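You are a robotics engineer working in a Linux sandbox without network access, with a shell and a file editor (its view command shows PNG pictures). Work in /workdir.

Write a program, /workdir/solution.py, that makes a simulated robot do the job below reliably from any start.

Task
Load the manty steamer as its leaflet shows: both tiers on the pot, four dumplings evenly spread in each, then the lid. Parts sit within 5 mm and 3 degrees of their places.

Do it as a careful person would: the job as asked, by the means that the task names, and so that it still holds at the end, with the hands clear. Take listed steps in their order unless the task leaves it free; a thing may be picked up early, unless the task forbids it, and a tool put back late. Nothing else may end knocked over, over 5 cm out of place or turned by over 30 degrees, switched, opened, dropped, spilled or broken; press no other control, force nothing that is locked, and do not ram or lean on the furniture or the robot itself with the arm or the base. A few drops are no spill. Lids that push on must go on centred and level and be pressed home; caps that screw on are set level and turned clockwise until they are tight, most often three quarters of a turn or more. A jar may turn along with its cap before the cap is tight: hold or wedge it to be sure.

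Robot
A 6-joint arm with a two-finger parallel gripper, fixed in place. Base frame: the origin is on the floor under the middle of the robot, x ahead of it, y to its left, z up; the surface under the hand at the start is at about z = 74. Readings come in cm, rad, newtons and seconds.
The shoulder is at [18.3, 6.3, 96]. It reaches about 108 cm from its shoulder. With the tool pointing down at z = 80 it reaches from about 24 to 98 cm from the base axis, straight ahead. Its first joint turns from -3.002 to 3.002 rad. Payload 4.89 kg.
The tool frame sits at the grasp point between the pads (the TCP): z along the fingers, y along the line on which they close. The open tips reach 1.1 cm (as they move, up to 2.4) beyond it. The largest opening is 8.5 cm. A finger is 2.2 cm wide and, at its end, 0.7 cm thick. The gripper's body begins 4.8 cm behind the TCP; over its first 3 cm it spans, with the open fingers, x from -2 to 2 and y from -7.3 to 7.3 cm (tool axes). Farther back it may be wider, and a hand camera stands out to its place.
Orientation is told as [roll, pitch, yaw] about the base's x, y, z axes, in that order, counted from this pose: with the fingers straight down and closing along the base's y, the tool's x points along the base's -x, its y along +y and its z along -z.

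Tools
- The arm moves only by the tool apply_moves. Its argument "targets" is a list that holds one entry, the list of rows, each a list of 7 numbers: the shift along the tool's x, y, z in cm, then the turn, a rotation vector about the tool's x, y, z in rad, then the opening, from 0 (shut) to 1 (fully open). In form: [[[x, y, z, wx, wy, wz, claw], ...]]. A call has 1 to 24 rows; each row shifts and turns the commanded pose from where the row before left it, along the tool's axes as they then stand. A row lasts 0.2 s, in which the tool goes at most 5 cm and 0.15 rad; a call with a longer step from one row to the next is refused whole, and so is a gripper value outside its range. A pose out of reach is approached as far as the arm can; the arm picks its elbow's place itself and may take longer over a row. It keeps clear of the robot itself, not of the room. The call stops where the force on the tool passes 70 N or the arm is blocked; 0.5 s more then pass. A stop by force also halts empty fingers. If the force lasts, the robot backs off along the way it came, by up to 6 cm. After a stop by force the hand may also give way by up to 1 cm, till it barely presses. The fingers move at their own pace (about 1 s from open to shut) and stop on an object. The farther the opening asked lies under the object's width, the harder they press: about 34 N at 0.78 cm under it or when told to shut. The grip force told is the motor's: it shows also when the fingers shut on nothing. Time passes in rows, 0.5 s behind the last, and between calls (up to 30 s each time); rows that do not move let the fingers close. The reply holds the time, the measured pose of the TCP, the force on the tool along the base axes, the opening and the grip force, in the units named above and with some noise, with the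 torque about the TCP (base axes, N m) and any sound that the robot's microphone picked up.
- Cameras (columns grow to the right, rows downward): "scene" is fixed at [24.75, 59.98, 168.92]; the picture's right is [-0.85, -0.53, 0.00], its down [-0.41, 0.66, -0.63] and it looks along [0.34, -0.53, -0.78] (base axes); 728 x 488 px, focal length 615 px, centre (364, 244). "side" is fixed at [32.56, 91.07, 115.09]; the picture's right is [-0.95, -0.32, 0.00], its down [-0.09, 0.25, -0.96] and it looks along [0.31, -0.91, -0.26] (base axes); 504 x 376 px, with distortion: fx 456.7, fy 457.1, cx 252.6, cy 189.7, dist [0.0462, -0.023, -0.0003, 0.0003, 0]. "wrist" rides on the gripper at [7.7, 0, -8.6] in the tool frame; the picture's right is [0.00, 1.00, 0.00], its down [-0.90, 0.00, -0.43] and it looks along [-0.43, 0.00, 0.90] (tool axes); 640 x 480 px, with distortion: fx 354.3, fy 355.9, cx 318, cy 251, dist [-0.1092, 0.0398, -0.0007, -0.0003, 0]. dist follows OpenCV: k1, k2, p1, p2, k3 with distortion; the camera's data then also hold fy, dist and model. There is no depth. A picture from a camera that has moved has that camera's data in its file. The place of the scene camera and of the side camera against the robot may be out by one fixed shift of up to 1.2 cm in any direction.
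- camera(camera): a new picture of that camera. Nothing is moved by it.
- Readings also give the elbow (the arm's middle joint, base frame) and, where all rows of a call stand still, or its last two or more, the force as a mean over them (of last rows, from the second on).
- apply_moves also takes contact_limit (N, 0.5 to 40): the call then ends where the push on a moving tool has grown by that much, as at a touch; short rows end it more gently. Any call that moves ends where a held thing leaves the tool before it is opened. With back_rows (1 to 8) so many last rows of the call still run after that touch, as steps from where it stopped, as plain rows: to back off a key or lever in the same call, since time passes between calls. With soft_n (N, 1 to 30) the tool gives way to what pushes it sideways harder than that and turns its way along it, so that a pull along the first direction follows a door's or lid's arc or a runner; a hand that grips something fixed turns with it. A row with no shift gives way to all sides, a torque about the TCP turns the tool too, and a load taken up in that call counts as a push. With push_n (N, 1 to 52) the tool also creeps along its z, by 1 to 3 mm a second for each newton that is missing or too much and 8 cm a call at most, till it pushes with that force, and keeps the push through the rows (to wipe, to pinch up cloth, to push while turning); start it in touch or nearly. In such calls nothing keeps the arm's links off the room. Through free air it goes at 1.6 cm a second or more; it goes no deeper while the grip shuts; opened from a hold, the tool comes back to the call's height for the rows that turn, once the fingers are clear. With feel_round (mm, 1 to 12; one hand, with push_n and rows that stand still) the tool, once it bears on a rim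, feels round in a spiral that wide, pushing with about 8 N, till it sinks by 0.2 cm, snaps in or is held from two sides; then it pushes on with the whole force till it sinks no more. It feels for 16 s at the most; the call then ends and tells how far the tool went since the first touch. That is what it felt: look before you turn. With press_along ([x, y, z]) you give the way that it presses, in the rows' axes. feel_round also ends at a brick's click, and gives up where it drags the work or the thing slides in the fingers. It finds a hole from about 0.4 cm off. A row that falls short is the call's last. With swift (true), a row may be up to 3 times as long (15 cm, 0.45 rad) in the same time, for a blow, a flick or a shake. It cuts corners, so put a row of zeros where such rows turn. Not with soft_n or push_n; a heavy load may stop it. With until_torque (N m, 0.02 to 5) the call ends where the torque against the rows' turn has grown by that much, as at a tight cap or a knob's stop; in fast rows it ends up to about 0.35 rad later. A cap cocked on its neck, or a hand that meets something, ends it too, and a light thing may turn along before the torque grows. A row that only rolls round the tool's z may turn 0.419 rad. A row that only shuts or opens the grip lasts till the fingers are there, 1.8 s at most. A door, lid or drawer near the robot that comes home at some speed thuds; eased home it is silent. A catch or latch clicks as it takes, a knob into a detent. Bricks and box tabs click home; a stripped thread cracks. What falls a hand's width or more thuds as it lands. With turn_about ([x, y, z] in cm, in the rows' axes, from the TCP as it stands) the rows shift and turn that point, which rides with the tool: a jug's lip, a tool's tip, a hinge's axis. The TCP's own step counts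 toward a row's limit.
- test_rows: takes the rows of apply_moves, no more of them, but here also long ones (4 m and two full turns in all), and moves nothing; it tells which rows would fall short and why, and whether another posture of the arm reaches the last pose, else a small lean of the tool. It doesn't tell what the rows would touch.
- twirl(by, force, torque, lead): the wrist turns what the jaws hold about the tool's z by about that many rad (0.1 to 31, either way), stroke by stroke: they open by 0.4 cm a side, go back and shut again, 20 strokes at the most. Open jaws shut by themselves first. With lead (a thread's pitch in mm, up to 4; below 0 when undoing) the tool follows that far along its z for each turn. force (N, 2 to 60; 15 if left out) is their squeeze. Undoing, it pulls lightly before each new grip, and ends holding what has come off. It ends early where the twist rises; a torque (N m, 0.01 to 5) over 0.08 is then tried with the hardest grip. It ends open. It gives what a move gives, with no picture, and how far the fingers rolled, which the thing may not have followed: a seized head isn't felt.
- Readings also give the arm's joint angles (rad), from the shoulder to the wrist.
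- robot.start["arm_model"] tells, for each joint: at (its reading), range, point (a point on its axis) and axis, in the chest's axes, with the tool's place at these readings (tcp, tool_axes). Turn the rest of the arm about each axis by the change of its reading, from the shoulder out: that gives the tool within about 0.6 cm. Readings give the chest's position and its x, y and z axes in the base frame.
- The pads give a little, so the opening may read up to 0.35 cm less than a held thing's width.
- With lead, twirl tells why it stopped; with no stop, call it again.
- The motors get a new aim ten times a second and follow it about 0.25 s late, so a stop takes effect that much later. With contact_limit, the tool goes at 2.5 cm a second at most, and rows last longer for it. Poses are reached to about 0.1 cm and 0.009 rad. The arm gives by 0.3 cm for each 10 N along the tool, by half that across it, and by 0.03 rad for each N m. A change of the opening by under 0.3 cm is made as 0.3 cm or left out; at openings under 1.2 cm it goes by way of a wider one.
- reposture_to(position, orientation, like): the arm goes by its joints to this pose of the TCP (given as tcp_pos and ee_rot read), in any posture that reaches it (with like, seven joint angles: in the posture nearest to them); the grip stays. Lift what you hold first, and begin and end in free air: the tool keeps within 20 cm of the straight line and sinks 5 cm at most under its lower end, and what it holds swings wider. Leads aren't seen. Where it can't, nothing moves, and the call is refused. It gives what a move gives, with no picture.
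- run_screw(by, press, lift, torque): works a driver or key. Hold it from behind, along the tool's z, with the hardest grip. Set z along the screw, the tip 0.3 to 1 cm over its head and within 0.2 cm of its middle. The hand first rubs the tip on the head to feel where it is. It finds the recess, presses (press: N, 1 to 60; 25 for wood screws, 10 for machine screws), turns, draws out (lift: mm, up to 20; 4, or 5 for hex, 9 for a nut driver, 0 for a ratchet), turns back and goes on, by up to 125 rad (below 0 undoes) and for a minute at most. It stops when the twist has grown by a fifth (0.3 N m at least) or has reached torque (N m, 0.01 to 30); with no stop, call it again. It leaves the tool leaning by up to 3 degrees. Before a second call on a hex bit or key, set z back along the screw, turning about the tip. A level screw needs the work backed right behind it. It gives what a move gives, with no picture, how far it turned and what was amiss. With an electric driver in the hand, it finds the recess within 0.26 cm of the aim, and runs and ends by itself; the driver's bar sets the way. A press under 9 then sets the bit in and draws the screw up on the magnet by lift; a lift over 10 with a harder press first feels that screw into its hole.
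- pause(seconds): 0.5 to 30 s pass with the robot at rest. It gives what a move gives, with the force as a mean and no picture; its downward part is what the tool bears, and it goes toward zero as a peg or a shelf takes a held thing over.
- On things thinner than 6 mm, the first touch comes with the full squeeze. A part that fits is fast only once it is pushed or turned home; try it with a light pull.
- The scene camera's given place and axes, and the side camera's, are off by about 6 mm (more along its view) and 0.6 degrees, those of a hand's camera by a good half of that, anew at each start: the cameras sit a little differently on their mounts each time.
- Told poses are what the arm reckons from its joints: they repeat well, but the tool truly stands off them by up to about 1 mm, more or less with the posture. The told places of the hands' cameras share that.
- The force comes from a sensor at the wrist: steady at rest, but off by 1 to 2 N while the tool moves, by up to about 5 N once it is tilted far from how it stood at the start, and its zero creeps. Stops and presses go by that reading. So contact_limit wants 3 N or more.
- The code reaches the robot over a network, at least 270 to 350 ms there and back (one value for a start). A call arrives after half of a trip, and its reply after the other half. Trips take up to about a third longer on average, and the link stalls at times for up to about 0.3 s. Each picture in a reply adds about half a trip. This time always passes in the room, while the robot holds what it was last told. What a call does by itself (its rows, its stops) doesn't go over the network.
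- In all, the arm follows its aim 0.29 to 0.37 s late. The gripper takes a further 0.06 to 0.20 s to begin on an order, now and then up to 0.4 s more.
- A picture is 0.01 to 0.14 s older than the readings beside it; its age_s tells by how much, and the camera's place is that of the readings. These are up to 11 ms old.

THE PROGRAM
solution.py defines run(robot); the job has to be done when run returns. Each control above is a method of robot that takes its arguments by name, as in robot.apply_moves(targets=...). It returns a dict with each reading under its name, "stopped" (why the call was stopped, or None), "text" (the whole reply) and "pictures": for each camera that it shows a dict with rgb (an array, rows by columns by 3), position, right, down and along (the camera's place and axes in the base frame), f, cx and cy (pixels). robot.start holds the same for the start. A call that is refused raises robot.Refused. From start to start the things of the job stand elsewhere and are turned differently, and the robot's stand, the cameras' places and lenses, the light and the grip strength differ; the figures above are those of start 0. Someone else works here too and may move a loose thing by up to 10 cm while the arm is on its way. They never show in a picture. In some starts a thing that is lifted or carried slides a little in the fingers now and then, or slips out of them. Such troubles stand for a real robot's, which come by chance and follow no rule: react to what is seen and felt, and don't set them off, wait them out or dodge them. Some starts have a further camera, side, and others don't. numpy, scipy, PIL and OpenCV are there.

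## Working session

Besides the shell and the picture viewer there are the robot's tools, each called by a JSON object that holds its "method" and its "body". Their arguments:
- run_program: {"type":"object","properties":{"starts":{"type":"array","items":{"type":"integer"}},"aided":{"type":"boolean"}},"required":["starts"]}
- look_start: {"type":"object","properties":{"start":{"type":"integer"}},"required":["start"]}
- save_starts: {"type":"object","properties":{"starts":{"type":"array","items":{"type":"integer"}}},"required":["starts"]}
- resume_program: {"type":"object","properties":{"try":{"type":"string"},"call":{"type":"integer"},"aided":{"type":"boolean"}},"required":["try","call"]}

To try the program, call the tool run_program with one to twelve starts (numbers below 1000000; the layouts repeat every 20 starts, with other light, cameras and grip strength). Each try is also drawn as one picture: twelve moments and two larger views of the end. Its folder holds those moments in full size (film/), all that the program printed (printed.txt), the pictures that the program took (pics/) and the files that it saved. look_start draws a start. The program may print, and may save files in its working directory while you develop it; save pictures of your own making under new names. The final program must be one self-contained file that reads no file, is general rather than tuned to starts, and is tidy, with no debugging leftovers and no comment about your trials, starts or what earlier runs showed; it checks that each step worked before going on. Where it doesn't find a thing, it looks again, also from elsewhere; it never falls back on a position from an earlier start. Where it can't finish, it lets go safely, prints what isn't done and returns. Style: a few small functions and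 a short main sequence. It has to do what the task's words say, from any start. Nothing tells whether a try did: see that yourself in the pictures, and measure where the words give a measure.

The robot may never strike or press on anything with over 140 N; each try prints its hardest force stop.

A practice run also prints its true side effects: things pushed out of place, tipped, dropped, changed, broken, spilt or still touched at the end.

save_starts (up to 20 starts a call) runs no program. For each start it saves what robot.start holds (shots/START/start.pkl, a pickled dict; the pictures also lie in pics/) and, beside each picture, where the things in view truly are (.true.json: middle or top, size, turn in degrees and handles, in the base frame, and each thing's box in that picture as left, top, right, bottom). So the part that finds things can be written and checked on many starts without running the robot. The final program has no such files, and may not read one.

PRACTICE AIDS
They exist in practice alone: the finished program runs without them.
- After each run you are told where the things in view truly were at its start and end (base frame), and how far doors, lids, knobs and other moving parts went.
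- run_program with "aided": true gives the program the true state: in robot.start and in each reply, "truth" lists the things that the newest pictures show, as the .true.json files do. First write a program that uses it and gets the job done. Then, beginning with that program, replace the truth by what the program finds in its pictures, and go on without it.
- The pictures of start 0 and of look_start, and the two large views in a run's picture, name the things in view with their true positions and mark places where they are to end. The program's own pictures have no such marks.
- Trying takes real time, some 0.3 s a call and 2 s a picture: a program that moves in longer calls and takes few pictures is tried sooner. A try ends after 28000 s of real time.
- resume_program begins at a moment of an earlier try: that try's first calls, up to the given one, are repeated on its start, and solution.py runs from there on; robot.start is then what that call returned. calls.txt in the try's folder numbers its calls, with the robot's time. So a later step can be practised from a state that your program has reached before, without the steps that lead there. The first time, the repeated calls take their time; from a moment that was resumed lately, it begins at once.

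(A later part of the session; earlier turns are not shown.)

View /workdir/v/wrist0.jpg

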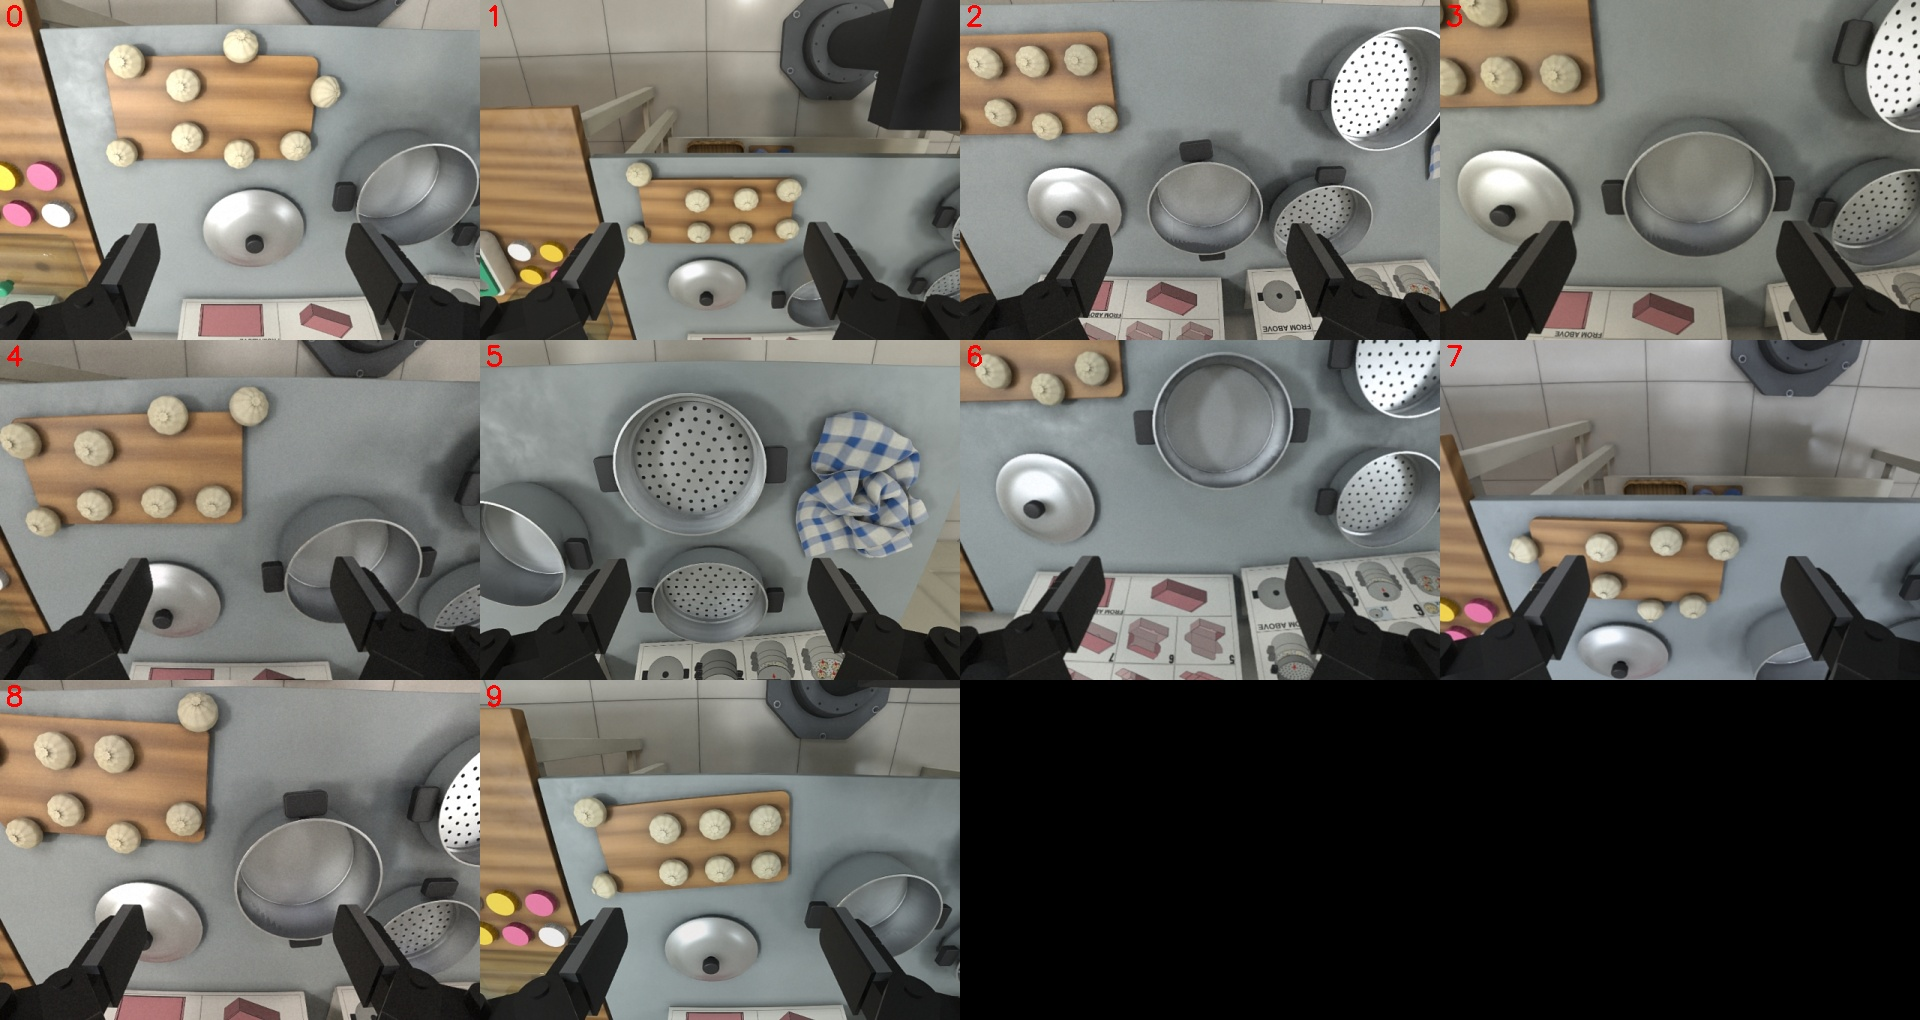

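```bash
cd /workdir; python3 -c "
import pickle,json,glob
for s in range(5,20):
    d=pickle.load(open(f'shots/{s}/start.pkl','rb'))
    T={}
    for f in glob.glob(f'shots/{s}/pics/*.true.json'):
        for t in json.load(open(f))['things']:
            if 'size' not in t: print('  ??',t); continue
            T[(t['name'],tuple(t['centre']))]=t
    print('==',s,d['tcp_pos'],list(d['pictures']), d['pictures']['wrist']['f'], d['pictures']['scene']['position'], d['pictures']['scene']['rgb'].shape, d['arm_model']['point'][0])
    print('   ',[(t['name'].split()[-1],*t['centre'][:2],t['yaw']) for k,t in sorted(T.items()) if 'frozen' not in k[0]], {(t['name'].split()[-1],*t['size'],t['foot_top_z'][0]) for k,t in sorted(T.items()) if 'frozen' not in k[0]}-{('board',30,16,1.2,74),('lid',18.4,18.4,5.8,74),('pot',23.8,18.3,8.5,74),('tier',23.8,18.3,5.6,74)})
    print('   D',[(*t['centre'],t['tilt']) for k,t in sorted(T.items()) if 'frozen' in k[0]], {tuple(t['size']) for k,t in T.items() if 'frozen' in k[0]})
"
```

```text
  ?? {'name': 'checked towel', 'centre': [61.9, 37.2, 76.0], 'corners': [[54.4, 41.9, 76.3], [50.6, 28.7, 75.6], [73.5, 29.7, 74.1], [69.0, 45.6, 74.1]], 'top_z': 80.7, 'own_corners': [[58.9, 44.1, 74.1], [71.3, 39.1, 74.1], [73.5, 29.7, 74.1], [51.6, 35.2, 74.2]], 'lies_open': 0.22, 'box': [419, 97, 597, 309]}
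  ?? {'name': 'checked towel', 'centre': [61.9, 37.2, 76.0], 'corners': [[54.4, 41.9, 76.3], [50.6, 28.7, 75.6], [73.5, 29.7, 74.1], [69.0, 45.6, 74.1]], 'top_z': 80.7, 'own_corners': [[58.9, 44.1, 74.1], [71.3, 39.1, 74.1], [73.5, 29.7, 74.1], [51.6, 35.2, 74.2]], 'lies_open': 0.22, 'box': [81, 150, 150, 185]}
  ?? {'name': 'checked towel', 'centre': [61.9, 37.2, 76.0], 'corners': [[54.4, 41.9, 76.3], [50.6, 28.7, 75.6], [73.5, 29.7, 74.1], [69.0, 45.6, 74.1]], 'top_z': 80.7, 'own_corners': [[58.9, 44.1, 74.1], [71.3, 39.1, 74.1], [73.5, 29.7, 74.1], [51.6, 35.2, 74.2]], 'lies_open': 0.22, 'box': [196, 113, 279, 172]}
== 5 [56.05, 15.16, 101.58] ['scene', 'wrist', 'side'] 354.3 [  17.25 -106.4   188.87] (488, 728, 3) [6.0, 0.0, 0.0]
    [('lid', 78.9, -46.4, -70.0), ('pot', 68.2, -14.5, -90.0), ('tier', 56.7, 11.7, -87.0), ('tier', 79.6, 13.8, -90.0)] set()
   D [(47.8, -31.9, 76.9, 0), (48.2, -60.1, 76.3, 32), (48.5, -41.2, 76.9, 0), (50.7, -50.1, 76.9, 0), (54.9, -31.4, 76.9, 0), (58.0, -60.5, 76.2, 24), (59.2, -39.8, 76.9, 0), (59.4, -47.2, 76.9, 0)] {(4.6, 4.6, 3.4)}
== 6 [51.7, -22.15, 109.95] ['scene', 'wrist', 'side'] 354.3 [  0.43 -80.55 165.66] (488, 728, 3) [6.0, 0.0, 0.0]
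    [('leaflet', 86.4, -36.0, -90.0), ('lid', 61.7, -50.1, -113.0), ('pot', 47.7, -18.9, -89.0), ('tier', 36.8, 7.5, -88.0), ('tier', 60.0, 9.8, -88.0)] {('leaflet', 42.0, 14.5, 28.7, 74.0)}
   D [(25.8, -61.7, 76.2, 23), (28.5, -52.8, 76.9, 0), (31.1, -43.4, 76.9, 0), (32.2, -34.1, 76.9, 0), (35.8, -62.4, 76.9, 0), (39.6, -52.2, 76.9, 0), (39.6, -37.4, 76.9, 0), (42.3, -44.5, 76.9, 0)] {(4.6, 4.6, 3.4)}
== 7 [31.43, -40.11, 101.29] ['scene', 'wrist', 'side'] 354.3 [  25.39 -103.81  147.02] (488, 728, 3) [6.0, 0.0, 0.0]
    [('board', 49.5, -48.3, -92.0), ('lid', 73.5, -51.7, -4.0), ('pot', 69.0, -18.1, -18.0), ('tier', 52.4, 8.6, -89.0), ('tier', 73.0, 7.5, -90.0)] set()
   D [(44.2, -42.2, 76.9, 0), (45.0, -34.0, 76.9, 0), (45.5, -51.9, 76.9, 0), (46.4, -64.7, 76.3, 30), (53.3, -52.1, 76.9, 0), (54.7, -62.7, 76.9, 0), (57.7, -38.0, 76.9, 0), (59.3, -45.2, 76.3, 26)] {(4.6, 4.6, 3.4)}
== 8 [52.56, -23.63, 101.84] ['scene', 'wrist', 'side'] 354.3 [ 39.39  63.62 161.33] (488, 728, 3) [6.0, 0.0, 0.0]
    [('board', 50.0, -42.8, -95.0), ('lid', 75.1, -38.9, -70.0), ('pot', 62.1, -15.0, -173.0), ('tier', 51.6, 10.2, -87.0), ('tier', 75.7, 6.8, -179.0)] set()
   D [(41.4, -28.3, 76.3, 27), (45.4, -56.2, 76.9, 0), (45.8, -46.1, 76.9, 0), (46.4, -38.8, 76.9, 0), (53.6, -46.8, 76.9, 0), (55.0, -30.8, 76.9, 0), (57.0, -54.0, 76.9, 0), (57.7, -39.5, 76.9, 0)] {(4.6, 4.6, 3.4)}
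== 9 [31.14, -39.71, 105.87] ['scene', 'wrist', 'side'] 354.3 [ 27.37  48.36 181.84] (488, 728, 3) [6.0, 0.0, 0.0]
    [('board', 40.0, -43.9, -85.0), ('lid', 63.8, -41.5, -104.0), ('pot', 50.4, -14.2, -93.0), ('tier', 41.1, 12.6, -87.0), ('tier', 63.7, 16.0, -90.0)] set()
   D [(33.6, -58.9, 76.9, 0), (35.1, -33.2, 76.9, 0), (35.7, -40.6, 76.9, 0), (36.4, -48.0, 76.9, 0), (42.8, -32.5, 76.9, 0), (43.5, -39.9, 76.9, 0), (44.2, -47.2, 76.9, 0), (47.1, -59.6, 76.4, 39)] {(4.6, 4.6, 3.4)}
== 10 [55.0, -9.71, 103.09] ['scene', 'wrist', 'side'] 354.3 [ 31.36 -88.74 156.27] (488, 728, 3) [6.0, 0.0, 0.0]
    [('board', 53.9, -38.1, -88.0), ('lid', 81.1, -32.5, -116.0), ('pot', 70.9, -7.2, 178.0), ('tier', 56.4, 18.6, -94.0), ('tier', 81.2, 16.1, -171.0)] set()
   D [(49.4, -21.8, 76.3, 32), (49.9, -34.5, 76.9, 0), (50.1, -41.9, 76.9, 0), (56.2, -48.6, 76.9, 0), (57.5, -26.9, 76.9, 0), (57.7, -34.3, 76.9, 0), (57.9, -41.7, 76.9, 0), (63.8, -54.2, 75.7, 0)] {(4.6, 4.6, 3.4)}
  ?? {'name': 'checked towel', 'centre': [56.9, 42.2, 76.0], 'corners': [[49.4, 46.9, 76.3], [45.6, 33.7, 75.6], [68.5, 34.7, 74.1], [64.0, 50.6, 74.1]], 'top_z': 80.7, 'own_corners': [[53.9, 49.1, 74.1], [66.3, 44.1, 74.1], [68.5, 34.7, 74.1], [46.6, 40.2, 74.2]], 'lies_open': 0.22, 'box': [420, 62, 592, 272]}
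  ?? {'name': 'checked towel', 'centre': [56.9, 42.2, 76.0], 'corners': [[49.4, 46.9, 76.3], [45.6, 33.7, 75.6], [68.5, 34.7, 74.1], [64.0, 50.6, 74.1]], 'top_z': 80.7, 'own_corners': [[53.9, 49.1, 74.1], [66.3, 44.1, 74.1], [68.5, 34.7, 74.1], [46.6, 40.2, 74.2]], 'lies_open': 0.22, 'box': [106, 271, 226, 339]}
  ?? {'name': 'checked towel', 'centre': [56.9, 42.2, 76.0], 'corners': [[49.4, 46.9, 76.3], [45.6, 33.7, 75.6], [68.5, 34.7, 74.1], [64.0, 50.6, 74.1]], 'top_z': 80.7, 'own_corners': [[53.9, 49.1, 74.1], [66.3, 44.1, 74.1], [68.5, 34.7, 74.1], [46.6, 40.2, 74.2]], 'lies_open': 0.22, 'box': [200, 172, 269, 224]}
== 11 [54.02, 19.65, 105.64] ['scene', 'wrist', 'side'] 354.3 [ -54.8  -108.23  199.31] (488, 728, 3) [6.0, 0.0, 0.0]
    [('lid', 74.2, -37.0, 45.0), ('pot', 64.2, -8.2, -92.0), ('tier', 51.1, 18.1, -93.0), ('tier', 74.2, 19.7, -90.0)] set()
   D [(42.6, -35.8, 76.9, 0), (43.1, -55.1, 76.4, 38), (45.0, -42.6, 76.9, 0), (48.0, -28.0, 76.9, 0), (51.8, -55.5, 76.3, 31), (52.8, -42.8, 76.9, 0), (52.9, -35.4, 76.9, 0), (54.9, -27.2, 76.9, 0)] {(4.6, 4.6, 3.4)}
== 12 [30.22, -38.94, 107.87] ['scene', 'wrist', 'side'] 354.3 [ 41.74  66.6  155.61] (488, 728, 3) [6.0, 0.0, 0.0]
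    [('board', 40.7, -53.5, -90.0), ('lid', 61.8, -48.6, 100.0), ('pot', 53.0, -23.7, -93.0), ('tier', 42.6, 3.8, -92.0), ('tier', 65.8, 3.7, -81.0)] set()
   D [(34.5, -46.1, 76.9, 0), (34.7, -37.1, 76.3, 32), (36.8, -64.6, 76.9, 0), (36.8, -57.2, 76.9, 0), (44.6, -57.2, 76.9, 0), (44.6, -42.4, 76.9, 0), (46.6, -48.5, 76.9, 0), (50.3, -64.4, 76.3, 28)] {(4.6, 4.6, 3.4)}
== 13 [41.48, -25.98, 103.09] ['scene', 'wrist', 'side'] 354.3 [ 17.59 -80.83 164.26] (488, 728, 3) [6.0, 0.0, 0.0]
    [('board', 45.7, -43.5, -90.0), ('lid', 66.5, -39.1, -178.0), ('pot', 64.7, -13.4, 2.0), ('tier', 46.4, 13.7, -93.0), ('tier', 67.9, 12.6, -88.0)] set()
   D [(36.4, -32.2, 76.3, 37), (39.6, -56.9, 76.9, 0), (39.6, -47.9, 76.9, 0), (41.8, -39.8, 76.9, 0), (49.6, -47.2, 76.9, 0), (49.6, -39.8, 76.9, 0), (49.6, -32.4, 76.9, 0), (50.5, -58.0, 76.9, 0)] {(4.6, 4.6, 3.4)}
  ?? {'name': 'checked towel', 'centre': [41.9, 37.2, 76.0], 'corners': [[34.4, 41.9, 76.3], [30.6, 28.7, 75.6], [53.5, 29.7, 74.1], [49.0, 45.6, 74.1]], 'top_z': 80.7, 'own_corners': [[38.9, 44.1, 74.1], [51.3, 39.1, 74.1], [53.5, 29.7, 74.1], [31.6, 35.2, 74.2]], 'lies_open': 0.22, 'box': [393, -7, 603, 170]}
  ?? {'name': 'light switch rocker', 'centre': [93.6, 35.0, 114.3], 'handles': [[93.6, 35.0, 112.3]], 'moves': 'turns', 'axis': [0.0, -1.0, 0.0], 'pivot': [93.7, 35.0, 114.3], 'now': 7.0, 'shut_open': [-7.0, 7.0]}
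  ?? {'name': 'checked towel', 'centre': [41.9, 37.2, 76.0], 'corners': [[34.4, 41.9, 76.3], [30.6, 28.7, 75.6], [53.5, 29.7, 74.1], [49.0, 45.6, 74.1]], 'top_z': 80.7, 'own_corners': [[38.9, 44.1, 74.1], [51.3, 39.1, 74.1], [53.5, 29.7, 74.1], [31.6, 35.2, 74.2]], 'lies_open': 0.22, 'box': [97, 136, 176, 170]}
  ?? {'name': 'light switch rocker', 'centre': [93.6, 35.0, 114.3], 'handles': [[93.6, 35.0, 112.3]], 'moves': 'turns', 'axis': [0.0, -1.0, 0.0], 'pivot': [93.7, 35.0, 114.3], 'now': 7.0, 'shut_open': [-7.0, 7.0], 'box': [267, 13, 277, 31]}
  ?? {'name': 'checked towel', 'centre': [41.9, 37.2, 76.0], 'corners': [[34.4, 41.9, 76.3], [30.6, 28.7, 75.6], [53.5, 29.7, 74.1], [49.0, 45.6, 74.1]], 'top_z': 80.7, 'own_corners': [[38.9, 44.1, 74.1], [51.3, 39.1, 74.1], [53.5, 29.7, 74.1], [31.6, 35.2, 74.2]], 'lies_open': 0.22, 'box': [184, 118, 267, 184]}
  ?? {'name': 'light switch rocker', 'centre': [93.6, 35.0, 114.3], 'handles': [[93.6, 35.0, 112.3]], 'moves': 'turns', 'axis': [0.0, -1.0, 0.0], 'pivot': [93.7, 35.0, 114.3], 'now': 7.0, 'shut_open': [-7.0, 7.0]}
== 14 [52.63, 19.15, 104.88] ['scene', 'wrist', 'side'] 354.3 [  5.63 -74.22 174.58] (488, 728, 3) [6.0, 0.0, 0.0]
    [('leaflet', 80.2, 13.4, -95.0), ('lid', 60.1, -43.7, -50.0), ('pot', 50.7, -14.0, -91.0), ('tier', 35.2, 14.0, -88.0), ('tier', 58.2, 14.2, -94.0)] {('leaflet', 42.0, 14.5, 28.7, 74.0)}
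   D [(28.3, -47.1, 76.9, 0), (28.4, -26.9, 76.2, 26), (30.6, -57.9, 76.9, 0), (31.8, -39.8, 76.9, 0), (39.6, -47.2, 76.9, 0), (39.6, -39.8, 76.9, 0), (40.6, -30.6, 76.9, 0), (41.0, -60.2, 76.3, 26)] {(4.6, 4.6, 3.4)}
== 15 [35.61, -28.02, 109.32] ['scene', 'wrist', 'side'] 354.3 [ 23.35  53.49 157.47] (488, 728, 3) [6.0, 0.0, 0.0]
    [('board', 40.7, -53.5, -90.0), ('lid', 65.3, -50.2, 17.0), ('pot', 52.9, -24.3, -91.0), ('tier', 41.9, 3.0, -81.0), ('tier', 69.1, 3.7, -85.0)] set()
   D [(32.9, -69.7, 76.3, 31), (36.8, -57.2, 76.9, 0), (36.8, -49.8, 76.9, 0), (37.3, -38.6, 76.9, 0), (44.6, -57.2, 76.9, 0), (44.6, -49.8, 76.9, 0), (46.3, -41.5, 76.9, 0), (48.0, -64.4, 76.9, 0)] {(4.6, 4.6, 3.4)}
== 16 [55.72, -32.17, 102.89] ['scene', 'wrist', 'side'] 354.3 [ 38.52  54.99 163.64] (488, 728, 3) [6.0, 0.0, 0.0]
    [('leaflet', 96.4, -36.0, -90.0), ('board', 45.7, -48.5, -90.0), ('lid', 68.9, -44.6, -94.0), ('pot', 56.8, -20.0, -90.0), ('tier', 47.2, 7.5, -89.0), ('tier', 69.8, 8.2, -91.0)] {('leaflet', 42.0, 14.5, 28.7, 74.0)}
   D [(36.1, -61.8, 76.3, 30), (36.6, -33.4, 76.3, 31), (41.8, -52.2, 76.9, 0), (41.8, -44.8, 76.9, 0), (50.5, -43.6, 76.9, 0), (51.9, -56.5, 76.9, 0), (52.2, -62.9, 76.9, 0), (53.6, -36.4, 76.9, 0)] {(4.6, 4.6, 3.4)}
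== 17 [40.83, -43.13, 102.46] ['scene', 'wrist', 'side'] 354.3 [ 47.83  46.66 162.97] (488, 728, 3) [6.0, 0.0, 0.0]
    [('board', 45.2, -58.2, -89.0), ('lid', 71.2, -58.6, -118.0), ('pot', 63.0, -29.4, -91.0), ('tier', 47.2, -2.3, -88.0), ('tier', 68.0, -2.5, -90.0)] set()
   D [(41.1, -47.2, 76.9, 0), (41.3, -54.6, 76.9, 0), (41.4, -62.0, 76.9, 0), (41.6, -69.4, 76.9, 0), (48.9, -47.0, 76.9, 0), (49.1, -54.4, 76.9, 0), (49.7, -62.8, 76.9, 0), (51.2, -71.6, 76.9, 0)] {(4.6, 4.6, 3.4)}
  ?? {'name': 'checked towel', 'centre': [51.9, 42.2, 76.0], 'corners': [[44.4, 46.9, 76.3], [40.6, 33.7, 75.6], [63.5, 34.7, 74.1], [59.0, 50.6, 74.1]], 'top_z': 80.7, 'own_corners': [[48.9, 49.1, 74.1], [61.3, 44.1, 74.1], [63.5, 34.7, 74.1], [41.6, 40.2, 74.2]], 'lies_open': 0.22, 'box': [388, 23, 557, 236]}
  ?? {'name': 'checked towel', 'centre': [51.9, 42.2, 76.0], 'corners': [[44.4, 46.9, 76.3], [40.6, 33.7, 75.6], [63.5, 34.7, 74.1], [59.0, 50.6, 74.1]], 'top_z': 80.7, 'own_corners': [[48.9, 49.1, 74.1], [61.3, 44.1, 74.1], [63.5, 34.7, 74.1], [41.6, 40.2, 74.2]], 'lies_open': 0.22, 'box': [116, 145, 185, 174]}
  ?? {'name': 'checked towel', 'centre': [51.9, 42.2, 76.0], 'corners': [[44.4, 46.9, 76.3], [40.6, 33.7, 75.6], [63.5, 34.7, 74.1], [59.0, 50.6, 74.1]], 'top_z': 80.7, 'own_corners': [[48.9, 49.1, 74.1], [61.3, 44.1, 74.1], [63.5, 34.7, 74.1], [41.6, 40.2, 74.2]], 'lies_open': 0.22, 'box': [175, 418, 370, 488]}
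== 18 [52.42, 23.28, 107.93] ['scene', 'wrist', 'side'] 354.3 [ 24.04  71.19 146.78] (488, 728, 3) [6.0, 0.0, 0.0]
    [('leaflet', 89.9, 20.5, -90.0), ('lid', 71.0, -37.3, -137.0), ('pot', 58.3, -8.3, -92.0), ('tier', 45.1, 18.1, -90.0), ('tier', 69.2, 19.7, -95.0)] {('leaflet', 42.0, 14.5, 28.7, 74.0)}
   D [(35.9, -52.7, 76.2, 25), (38.7, -21.7, 76.2, 25), (40.3, -43.3, 76.9, 0), (43.2, -35.1, 76.9, 0), (44.8, -52.3, 76.9, 0), (49.6, -42.2, 76.9, 0), (52.6, -26.3, 76.9, 0), (52.7, -49.4, 76.9, 0)] {(4.6, 4.6, 3.4)}
== 19 [59.38, -17.52, 101.06] ['scene', 'wrist', 'side'] 354.3 [ 23.6   52.73 153.82] (488, 728, 3) [6.0, 0.0, 0.0]
    [('leaflet', 88.3, 7.2, -85.0), ('lid', 67.9, -54.6, -168.0), ('pot', 66.6, -25.8, 100.0), ('tier', 47.0, 2.5, -90.0), ('tier', 68.0, 2.5, -90.0)] {('leaflet', 42.0, 14.5, 28.7, 74.0)}
   D [(36.3, -42.4, 76.3, 31), (36.5, -68.4, 76.3, 30), (38.4, -50.9, 76.9, 0), (40.4, -59.4, 76.9, 0), (48.0, -49.3, 76.9, 0), (49.6, -57.2, 76.9, 0), (49.6, -38.8, 76.9, 0), (52.3, -68.2, 76.9, 0)] {(4.6, 4.6, 3.4)}
```

{"method": "look_start", "body": {"start": 6}}

```text
t: 0.0
tcp_pos: [51.7, -22.15, 109.95]
ee_rot: [-0.002, 0.0, 0.0]
contact_force: [0.0, 0.0, 0.0]
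wrist_torque: [0.0, 0.0, 0.0]
finger_gap: 8.51
gripper_force: 0.0
joint angles: [-0.719, 0.0, 0.0, 1.681, 1.682, 1.571, -0.719]
elbow: [6.5, 0.5, 138.51]
chest position: [0.0, 0.01, 95.99]
chest axes: [[1.0, 0.0004, 0.0], [-0.0004, 1.0, 0.0], [0.0, 0.0, 1.0]]
pictures: runs/002_start6/pics/000_scene.png, runs/002_start6/pics/000_wrist.png, runs/002_start6/pics/000_side.png
```

View /workdir/runs/002_start6/pics/000_wrist.png

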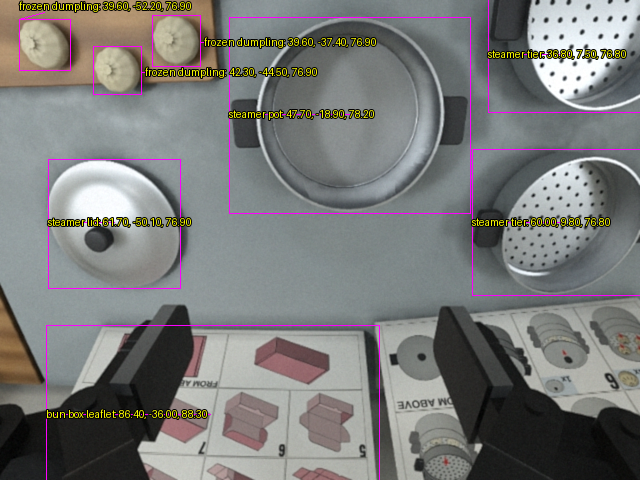

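View /workdir/runs/002_start6/pics/000_scene.png

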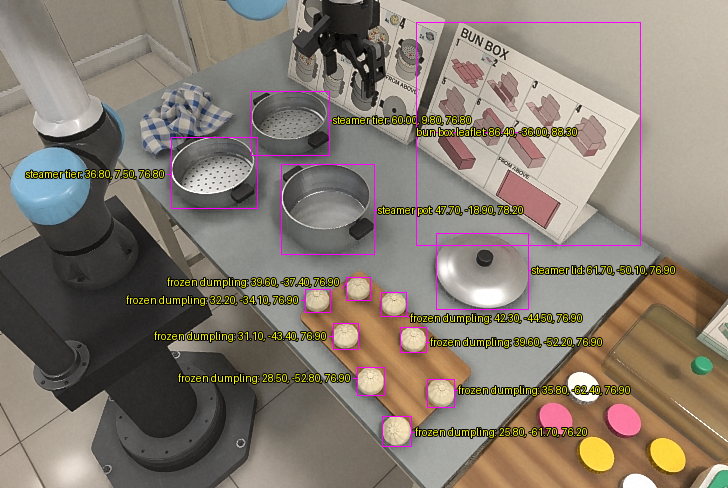

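View /workdir/shots/5/pics/000_wrist.png

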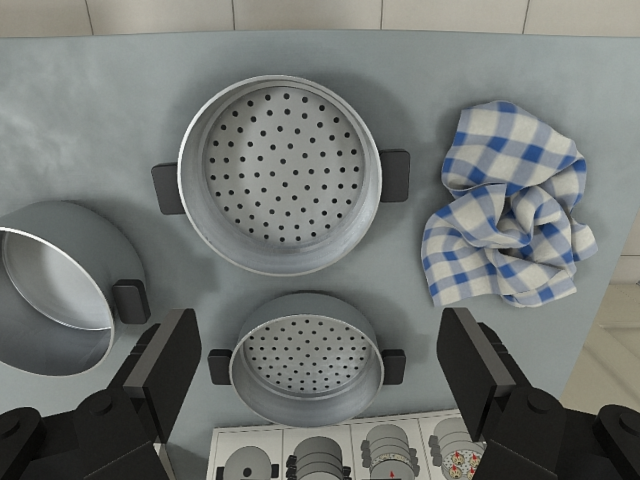

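```bash
cd /workdir; cat > lib0.py <<'EOF'
import numpy as np, time
from scipy.spatial.transform import Rotation as Rot
R0 = np.diag([-1.0, 1.0, -1.0])
def rot(yaw=0., pitch=0., roll=0.):
    return Rot.from_euler('xyz', [roll, pitch, yaw]).as_matrix() @ R0
class Arm:
    def __init__(s, robot):
        s.r = robot; s.last = robot.start; s.claw = 1.0
    def pose(s):
        e = s.last['ee_rot']
        return np.array(s.last['tcp_pos'], float), rot(e[2], e[1], e[0])
    def rows(s, p0, Ra, p1, Rb, step=4.5, turn=0.14, claw=None):
        rv = Rot.from_matrix(Ra.T @ Rb).as_rotvec()
        n = max(1, int(np.ceil(max(np.linalg.norm(p1 - p0) / step, np.linalg.norm(rv) / turn))))
        out = []; R = Ra
        for i in range(n):
            out.append([*(R.T @ (p1 - p0) / n), *(rv / n), s.claw if claw is None else claw])
            R = R @ Rot.from_rotvec(rv / n).as_matrix()
        return [[float(x) for x in r] for r in out]
    def go(s, p, R=None, step=4.5, turn=0.14, **kw):
        p0, Ra = s.pose()
        R = Ra if R is None else R
        rows = s.rows(p0, Ra, np.array(p, float), R, step, turn)
        for i in range(0, len(rows), 24):
            s.last = s.r.apply_moves(targets=[rows[i:i + 24]], **kw)
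            if s.last['stopped']: print('STOP', s.last['stopped']); break
        return s.last
    def grip(s, claw, n=1):
        s.claw = claw
        s.last = s.r.apply_moves(targets=[[[0, 0, 0, 0, 0, 0, claw]] * n]); return s.last
    def campose(s, target, dist, R):
        along = R @ np.array([-0.43, 0, 0.903]); 
        return np.array(target) - along * dist - R @ np.array([7.7, 0, -8.6])
EOF
cat lib0.py > solution.py; cat >> solution.py <<'EOF'
import pickle
def run(robot):
    a = Arm(robot)
    print(robot.start.keys()); print(robot.start['truth'])
    r = a.go([50, 0, 112], rot())
    print(r.keys(), list(r['pictures'])); print(r['text'])
    # leaflet of the steamer
    for k, (tgt, d, pit) in enumerate([((86.4, 9, 88), 34, -0.75), ((86.4, 9, 88), 26, -0.75), ((88, 5, 93), 20, -0.75), ((88, 13, 93), 20, -0.75), ((84, 24, 83), 20, -0.7), ((84, 14, 83), 20, -0.7)]):
        R = rot(0, pit)
        r = a.go(a.campose(tgt, d, R), R)
        print(k, r['tcp_pos'], r['ee_rot'], list(r['pictures']), r['t'])
        print([ (t['name'], t['centre'], t.get('yaw')) for t in r.get('truth', []) if 'leaf' in t['name']])
    r = a.go([50, 0, 112], rot())
    r = robot.camera(camera='wrist'); print(r.keys(), r['text'])
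EOF
```

```text
(no output)
```

{"method": "run_program", "body": {"starts": [6], "aided": true}}

```text
start 6: the program ran to its end; ended at 20 s after 9 calls; force stops 0; side effects: none; picture: runs/003_start6/film.png
truly, at the start (base frame, cm): steamer pot middle [47.7, -18.9, 78.2], turned -89.0 degrees; steamer tier middle [36.8, 7.5, 76.8], turned -88.0 degrees; frozen dumpling middle [39.6, -37.4, 76.9], turned 90.0 degrees; frozen dumpling middle [42.3, -44.5, 76.9], turned 165.0 degrees; frozen dumpling middle [39.6, -52.2, 76.9], turned -176.0 degrees; frozen dumpling middle [35.8, -62.4, 76.9], turned 25.0 degrees; steamer tier middle [60.0, 9.8, 76.8], turned -88.0 degrees; frozen dumpling middle [32.2, -34.1, 76.9], turned 84.0 degrees; frozen dumpling middle [31.1, -43.4, 76.9], turned 131.0 degrees; frozen dumpling middle [28.5, -52.8, 76.9], turned 87.0 degrees; frozen dumpling middle [25.8, -61.7, 76.2], turned 8.0 degrees; steamer lid middle [61.7, -50.1, 76.9], turned -113.0 degrees; bun box leaflet middle [86.4, -36.0, 88.3], turned -90.0 degrees
truly, at the end (base frame, cm): steamer pot middle [47.7, -18.9, 78.2], turned -89.0 degrees; steamer tier middle [36.8, 7.5, 76.8], turned -88.0 degrees; frozen dumpling middle [39.6, -37.4, 76.9], turned 90.0 degrees; frozen dumpling middle [42.3, -44.5, 76.9], turned 165.0 degrees; frozen dumpling middle [39.6, -52.2, 76.9], turned -176.0 degrees; frozen dumpling middle [35.8, -62.4, 76.9], turned 25.0 degrees; steamer tier middle [60.0, 9.8, 76.8], turned -88.0 degrees; frozen dumpling middle [32.2, -34.1, 76.9], turned 84.0 degrees; frozen dumpling middle [31.1, -43.4, 76.9], turned 131.0 degrees; frozen dumpling middle [28.5, -52.8, 76.9], turned 87.0 degrees; frozen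 dumpling middle [25.8, -61.7, 76.2], turned 8.0 degrees; steamer lid middle [61.7, -50.1, 76.9], turned -113.0 degrees; steamer leaflet middle [82.6, 8.3, 88.3], turned -84.0 degrees
truly, parts that move: light switch rocker turns from -7 (shut) to 7 (open) degrees: 7 at the start, 7 to 7 on the way, 7 at the end
p_z': [75.2, 78.6]}, {'name': 'frozen dumpling', 'centre': [35.8, -62.4, 76.9], 'size': [4.6, 4.6, 3.4], 'yaw': 25.0, 'tilt': 0, 'foot_top_z': [75.2, 78.6]}, {'name': 'steamer tier', 'centre': [60.0, 9.8, 76.8], 'size': [23.8, 18.3, 5.6], 'yaw': -88.0, 'tilt': 0, 'foot_top_z': [74.0, 79.6]}, {'name': 'frozen dumpling', 'centre': [32.2, -34.1, 76.9], 'size': [4.6, 4.6, 3.4], 'yaw': 84.0, 'tilt': 0, 'foot_top_z': [75.2, 78.6]}, {'name': 'frozen dumpling', 'centre': [31.1, -43.4, 76.9], 'size': [4.6, 4.6, 3.4], 'yaw': 131.0, 'tilt': 0, 'foot_top_z': [75.2, 78.6]}, {'name': 'frozen dumpling', 'centre': [28.5, -52.8, 76.9], 'size': [4.6, 4.6, 3.4], 'yaw': 87.0, 'tilt': 0, 'foot_top_z': [75.2, 78.6]}, {'name': 'frozen dumpling', 'centre': [25.8, -61.7, 76.2], 'size': [4.6, 4.6, 3.4], 'yaw': 8.0, 'tilt': 23, 'foot_top_z': [73.7, 78.8]}, {'name': 'steamer lid', 'centre': [61.7, -50.1, 76.9], 'size': [18.4, 18.4, 5.8], 'yaw': -113.0, 'tilt': 0, 'foot_top_z': [74.0, 79.7]}, {'name': 'bun box leaflet', 'centre': [86.4, -36.0, 88.3], 'size': [42.0, 14.5, 28.7], 'yaw': -90.0, 'tilt': 0, 'foot_top_z': [74.0, 102.7]}]
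dict_keys(['stopped', 'text', 't', 'tcp_pos', 'ee_rot', 'contact_force', 'wrist_torque', 'finger_gap', 'gripper_force', 'joint angles', 'elbow', "joints allow a turn about the tool's z of", 'chest position', 'chest axes', 'truth', 'pictures']) []
t: 2.7
tcp_pos: [50.01, -0.06, 112.0]
ee_rot: [0.0, 0.0, 0.0]
contact_force: [-0.4, -0.2, 0.3]
wrist_torque: [0.02, -0.06, 0.0]
finger_gap: 8.51
gripper_force: 0.0
joint angles: [-0.311, -0.171, 0.0, 1.784, 1.614, 1.571, -0.311]
elbow: [-0.7, 2.9, 137.9]
joints allow a turn about the tool's z of: [3.316, -2.618]
chest position: [0.0, 0.01, 95.99]
chest axes: [[1.0, 0.0, 0.0], [0.0, 1.0, 0.0], [0.0, 0.0, 1.0]]
0 [66.24, 9.0, 99.55] [-0.001, -0.749, -0.004] [] 4.9
[('steamer leaflet', [82.5, 8.3, 88.3], -84.0)]
1 [73.65, 9.11, 96.47] [0.0, -0.751, 0.005] [] 7.1
[('steamer leaflet', [82.5, 8.3, 88.3], -84.0)]
2 [80.97, 5.02, 99.21] [0.0, -0.751, 0.005] [] 9.3
[('steamer leaflet', [82.5, 8.3, 88.3], -84.0), ('bun box leaflet', [86.4, -36.0, 88.3], -90.0)]
3 [80.96, 12.83, 99.36] [0.0, -0.75, -0.003] [] 11.5
[('steamer leaflet', [82.5, 8.3, 88.3], -84.0)]
4 [77.16, 24.12, 89.67] [0.0, -0.7, -0.003] [] 13.5
[('steamer leaflet', [82.6, 8.3, 88.3], -84.0)]
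5 [77.22, 13.92, 89.67] [0.003, -0.7, -0.004] [] 15.1
[('steamer leaflet', [82.6, 8.3, 88.3], -84.0)]
dict_keys(['stopped', 'text', 'taken', 'truth', 'pictures']) taken
```

```bash
cd /workdir; cat lib0.py > solution.py; cat >> solution.py <<'EOF'
import pickle
def run(robot):
    a = Arm(robot)
    log=[]
    def shot(tag):
        r = robot.camera(camera='wrist'); log.append((tag, a.last['tcp_pos'], a.last['ee_rot'], r['pictures']['wrist'], r.get('truth')))
    r = a.go([50, 0, 112], rot())
    yaw=np.radians(6); c=np.array([82.5,8.3,88.3]); ex=np.array([np.cos(yaw),np.sin(yaw),0]); ey=np.array([-np.sin(yaw),np.cos(yaw),0]); ez=np.array([0,0,1.])
    def P(u,h): return c+ey*u+ez*h+ex*(-1.8+0.38*h)
    for k, (tgt, d, pit) in enumerate([(P(0,0), 34, -0.76), (P(-5,3), 19, -0.76), (P(5,3), 19, -0.76), (P(-15,3), 19, -0.76), (P(15,-5), 20, -0.70), (P(5,-5), 20, -0.70), (P(-10,-5), 20, -0.70)]):
        R = rot(yaw, pit)
        r = a.go(a.campose(tgt, d, R), R)
        shot('leaf%d'%k)
    r = a.go([50, 0, 112], rot())
    for name,t in [('tier',(36.8,7.5,77)),('pot',(47.7,-18.9,79)),('lid',(61.7,-50.1,77)),('dump',(39.6,-52.2,77))]:
        for d,pit,yw in [(26,0.44,0),(24,0,0),(26,-0.4,-1.2)]:
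            R=rot(yw,pit)
            p=a.campose(t,d+(4 if name=='pot' else 0),R); 
            if name=='dump': p=a.campose(t,d-6,R)
            a.go([p[0],p[1],max(p[2],98)],R); a.go(p,R); shot(name); a.go([p[0],p[1],max(p[2],98)],R)
    pickle.dump(log,open('explore1.pkl','wb'))
EOF
```

```text
(no output)
```

{"method": "run_program", "body": {"starts": [6], "aided": true}}

```text
start 6: the program ran to its end; ended at 95 s after 64 calls; force stops 0; side effects: none; picture: runs/004_start6/film.png
truly, at the start (base frame, cm): steamer pot middle [47.7, -18.9, 78.2], turned -89.0 degrees; steamer tier middle [36.8, 7.5, 76.8], turned -88.0 degrees; frozen dumpling middle [39.6, -37.4, 76.9], turned 90.0 degrees; frozen dumpling middle [42.3, -44.5, 76.9], turned 165.0 degrees; frozen dumpling middle [39.6, -52.2, 76.9], turned -176.0 degrees; frozen dumpling middle [35.8, -62.4, 76.9], turned 25.0 degrees; steamer tier middle [60.0, 9.8, 76.8], turned -88.0 degrees; frozen dumpling middle [32.2, -34.1, 76.9], turned 84.0 degrees; frozen dumpling middle [31.1, -43.4, 76.9], turned 131.0 degrees; frozen dumpling middle [28.5, -52.8, 76.9], turned 87.0 degrees; frozen dumpling middle [25.8, -61.7, 76.2], turned 8.0 degrees; steamer lid middle [61.7, -50.1, 76.9], turned -113.0 degrees; bun box leaflet middle [86.4, -36.0, 88.3], turned -90.0 degrees
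truly, at the end (base frame, cm): steamer pot middle [47.7, -18.9, 78.2], turned -89.0 degrees; steamer tier middle [36.8, 7.5, 76.8], turned -88.0 degrees; frozen dumpling middle [39.6, -37.4, 76.9], turned 90.0 degrees; frozen dumpling middle [42.3, -44.5, 76.9], turned 165.0 degrees; frozen dumpling middle [39.6, -52.2, 76.9], turned -176.0 degrees; frozen dumpling middle [35.8, -62.4, 76.9], turned 25.0 degrees; steamer tier middle [60.0, 9.8, 76.8], turned -88.0 degrees; frozen dumpling middle [32.2, -34.1, 76.9], turned 84.0 degrees; frozen dumpling middle [31.1, -43.4, 76.9], turned 131.0 degrees; frozen dumpling middle [28.5, -52.8, 76.9], turned 87.0 degrees; frozen dumpling middle [25.8, -61.7, 76.2], turned 8.0 degrees; steamer lid middle [61.7, -50.1, 76.9], turned -113.0 degrees; dumpling board middle [35.7, -48.5, 74.6], turned -90.0 degrees; kefir jar lid middle [47.0, -78.2, 74.7], turned 90.0 degrees; kefir jar lid middle [55.2, -78.2, 74.7], turned 90.0 degrees
truly, parts that move: light switch rocker turns from -7 (shut) to 7 (open) degrees: 7 at the start, 7 to 7 on the way, 7 at the end
```

```bash
cd /workdir; ls -R runs/004_start6 | head -90; cat runs/004_start6/calls.txt | head; python3 -c "
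import cv2,numpy as np,glob
fs=sorted(glob.glob('runs/004_start6/pics/*wrist.png'))
print(fs)
ims=[cv2.imread(f) for f in fs]
ims=ims[-19:]
cv2.imwrite('v/a.png',np.vstack([np.hstack([cv2.rotate(i,cv2.ROTATE_180) for i in ims[k:k+3]]) for k in (0,3)]))
cv2.imwrite('v/b.jpg',np.vstack([np.hstack(ims[k:k+3]) for k in (7,10,13,16)]))
"
```

```text
runs/004_start6:
calls.txt
explore1.pkl
film
film.png
pics
printed.txt
solution.py

runs/004_start6/film:
00_0s.png
01_5s.png
02_18s.png
03_25s.png
04_39s.png
05_45s.png
06_57s.png
07_63s.png
08_74s.png
09_79s.png
10_91s.png
11_95s.png

runs/004_start6/pics:
000_scene.json
000_scene.png
000_side.json
000_side.png
000_wrist.json
000_wrist.png
003_wrist.json
003_wrist.png
006_wrist.json
006_wrist.png
009_wrist.json
009_wrist.png
011_wrist.json
011_wrist.png
014_wrist.json
014_wrist.png
016_wrist.json
016_wrist.png
018_wrist.json
018_wrist.png
023_wrist.json
023_wrist.png
028_wrist.json
028_wrist.png
033_wrist.json
033_wrist.png
038_wrist.json
038_wrist.png
043_wrist.json
043_wrist.png
048_wrist.json
048_wrist.png
053_wrist.json
053_wrist.png
058_wrist.json
058_wrist.png
063_wrist.json
063_wrist.png
068_wrist.json
068_wrist.png
073_wrist.json
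073_wrist.png
078_wrist.json
078_wrist.png
1 2.7 s apply_moves
2 5.0 s apply_moves
3 5.3 s camera
4 8.2 s apply_moves
5 8.5 s camera
6 11.1 s apply_moves
7 11.5 s camera
8 14.5 s apply_moves
9 15.0 s camera
10 17.6 s apply_moves
['runs/004_start6/pics/000_wrist.png', 'runs/004_start6/pics/003_wrist.png', 'runs/004_start6/pics/006_wrist.png', 'runs/004_start6/pics/009_wrist.png', 'runs/004_start6/pics/011_wrist.png', 'runs/004_start6/pics/014_wrist.png', 'runs/004_start6/pics/016_wrist.png', 'runs/004_start6/pics/018_wrist.png', 'runs/004_start6/pics/023_wrist.png', 'runs/004_start6/pics/028_wrist.png', 'runs/004_start6/pics/033_wrist.png', 'runs/004_start6/pics/038_wrist.png', 'runs/004_start6/pics/043_wrist.png', 'runs/004_start6/pics/048_wrist.png', 'runs/004_start6/pics/053_wrist.png', 'runs/004_start6/pics/058_wrist.png', 'runs/004_start6/pics/063_wrist.png', 'runs/004_start6/pics/068_wrist.png', 'runs/004_start6/pics/073_wrist.png', 'runs/004_start6/pics/078_wrist.png']
```

View /workdir/v/a.png

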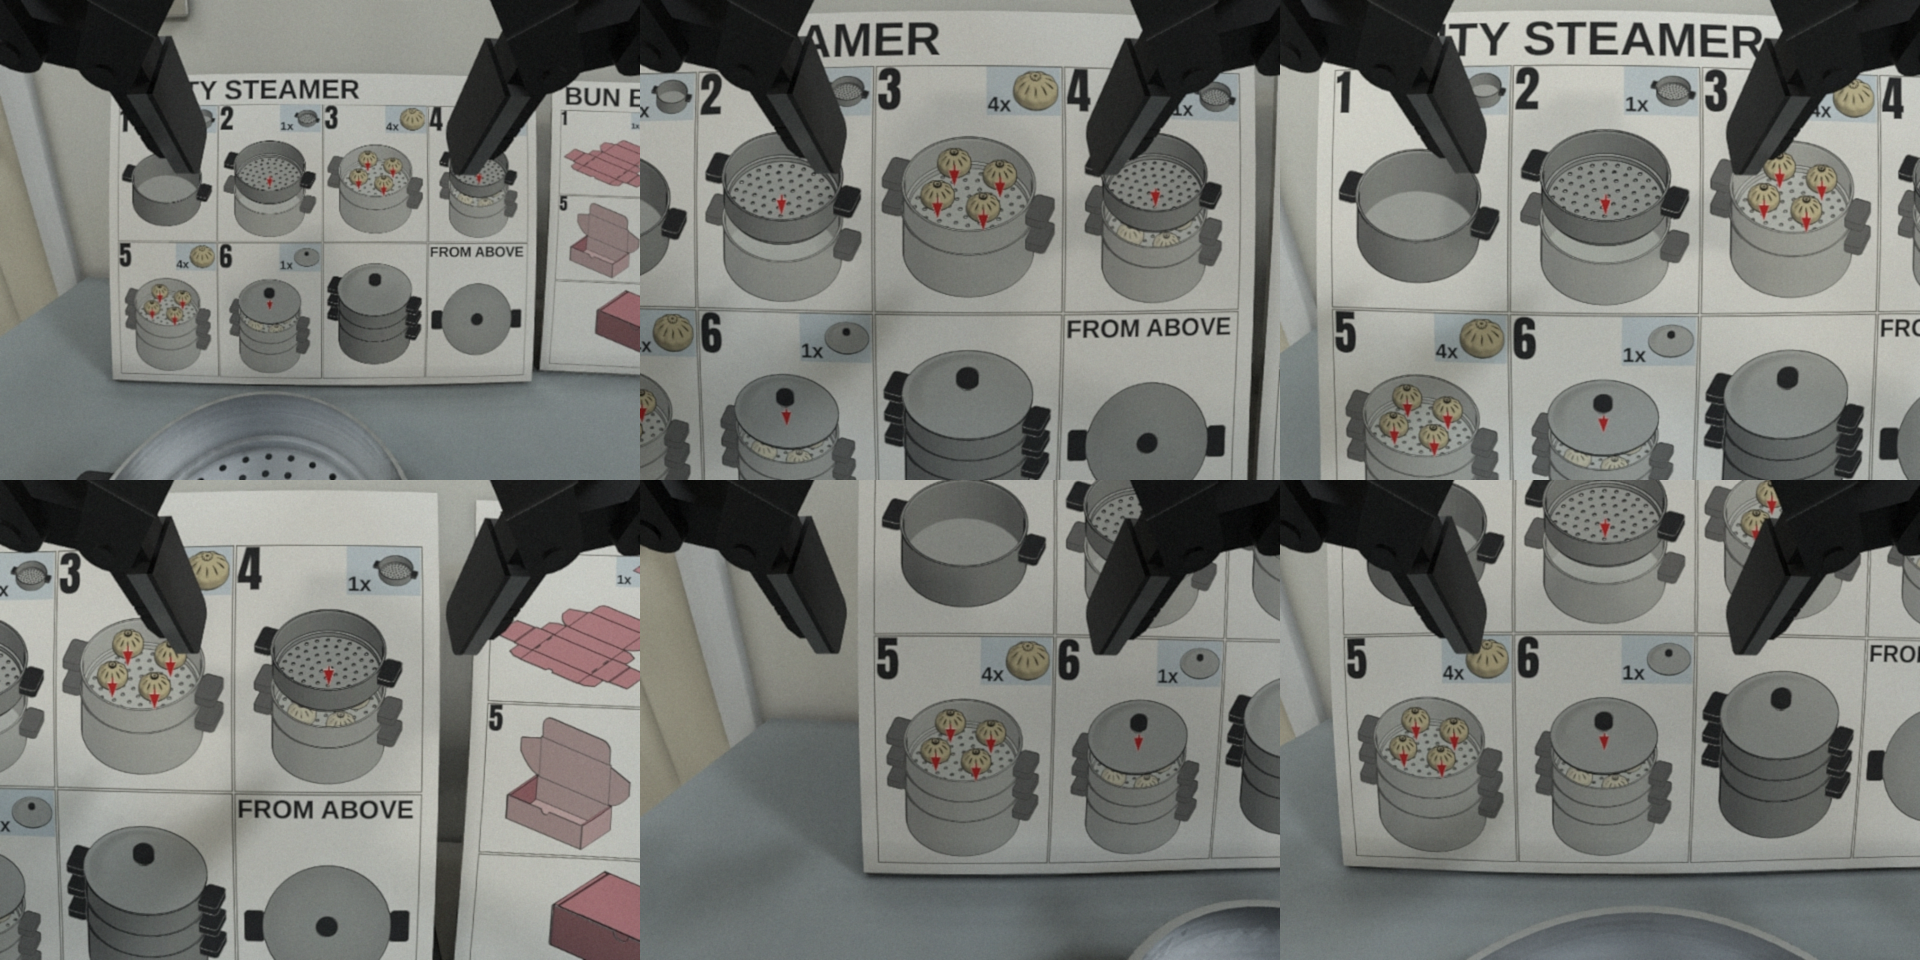

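View /workdir/v/b.jpg

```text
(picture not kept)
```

```bash
cd /workdir; cat > an1.py <<'EOF'
import pickle,cv2,numpy as np
from scipy.optimize import least_squares
L=pickle.load(open('runs/004_start6/explore1.pkl','rb'))
def proj(c,P):
    d=P-c['position']; x=d@c['right']/(d@c['along']); y=d@c['down']/(d@c['along'])
    k1,k2,p1,p2,k3=c['dist']; r=x*x+y*y; g=1+k1*r+k2*r*r+k3*r**3
    return np.stack([c['f']*(x*g+2*p1*x*y+p2*(r+2*x*x))+c['cx'],c['fy']*(y*g+p1*(r+2*y*y)+2*p2*x*y)+c['cy']],-1)
def rect(c,par,S):
    yaw,lean,off=par
    ex=np.array([np.cos(yaw),np.sin(yaw),0]); ey=np.array([-np.sin(yaw),np.cos(yaw),0]); up=ex*np.sin(lean)+np.array([0,0,np.cos(lean)])
    o=np.array([82.5,8.3,88.3])+ex*off
    u,v=np.meshgrid(np.arange(-22,22,1/S),np.arange(-16,16,1/S))
    P=o-u[...,None]*ey-v[...,None]*up
    m=proj(c,P).astype(np.float32)
    return cv2.remap(c['rgb'],m[...,0],m[...,1],cv2.INTER_CUBIC)
def cost(par):
    R=[cv2.cvtColor(rect(l[3],par,8),cv2.COLOR_RGB2GRAY).astype(np.float32) for l in L[:7]]
    out=[]
    H=[r-cv2.GaussianBlur(r,(0,0),4) for r in R]
    M=[cv2.erode((cv2.GaussianBlur(r,(0,0),4)>60).astype(np.uint8),np.ones((15,15)))>0 for r in R]
    s=0
    for i in range(7):
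        for j in range(i):
            m=M[i]&M[j]
            if m.sum()>500: s+=np.corrcoef(cv2.GaussianBlur(H[i],(0,0),1)[m],cv2.GaussianBlur(H[j],(0,0),1)[m])[0,1]
    return -s
from scipy.optimize import minimize
best=min(((cost([np.radians(6),l,o]),l,o) for l in (0.25,0.3,0.35,0.4) for o in (-3,-2.5,-2,-1.5,-1)))
print(best)
r=minimize(cost,[np.radians(6),best[1],best[2]],method='Nelder-Mead',options=dict(maxfev=120)); print(r.x,r.fun)
for i in range(7): cv2.imwrite(f'v/rect{i}.png',rect(L[i][3],r.x,80)[...,::-1])
EOF
python3 an1.py; python3 -c "
import cv2,numpy as np
a=cv2.imread('v/rect1.png'); b=cv2.imread('v/rect4.png')
cv2.imwrite('v/a.png',cv2.convertScaleAbs(np.hstack([a[500:1450,1740:2620],b[1500:2450,80:960]]),alpha=1.5))
"
```

```text
(np.float64(-17.79607849863686), 0.35, -2)
[ 0.10291061  0.34986709 -2.17515501] -19.778835916693044
```

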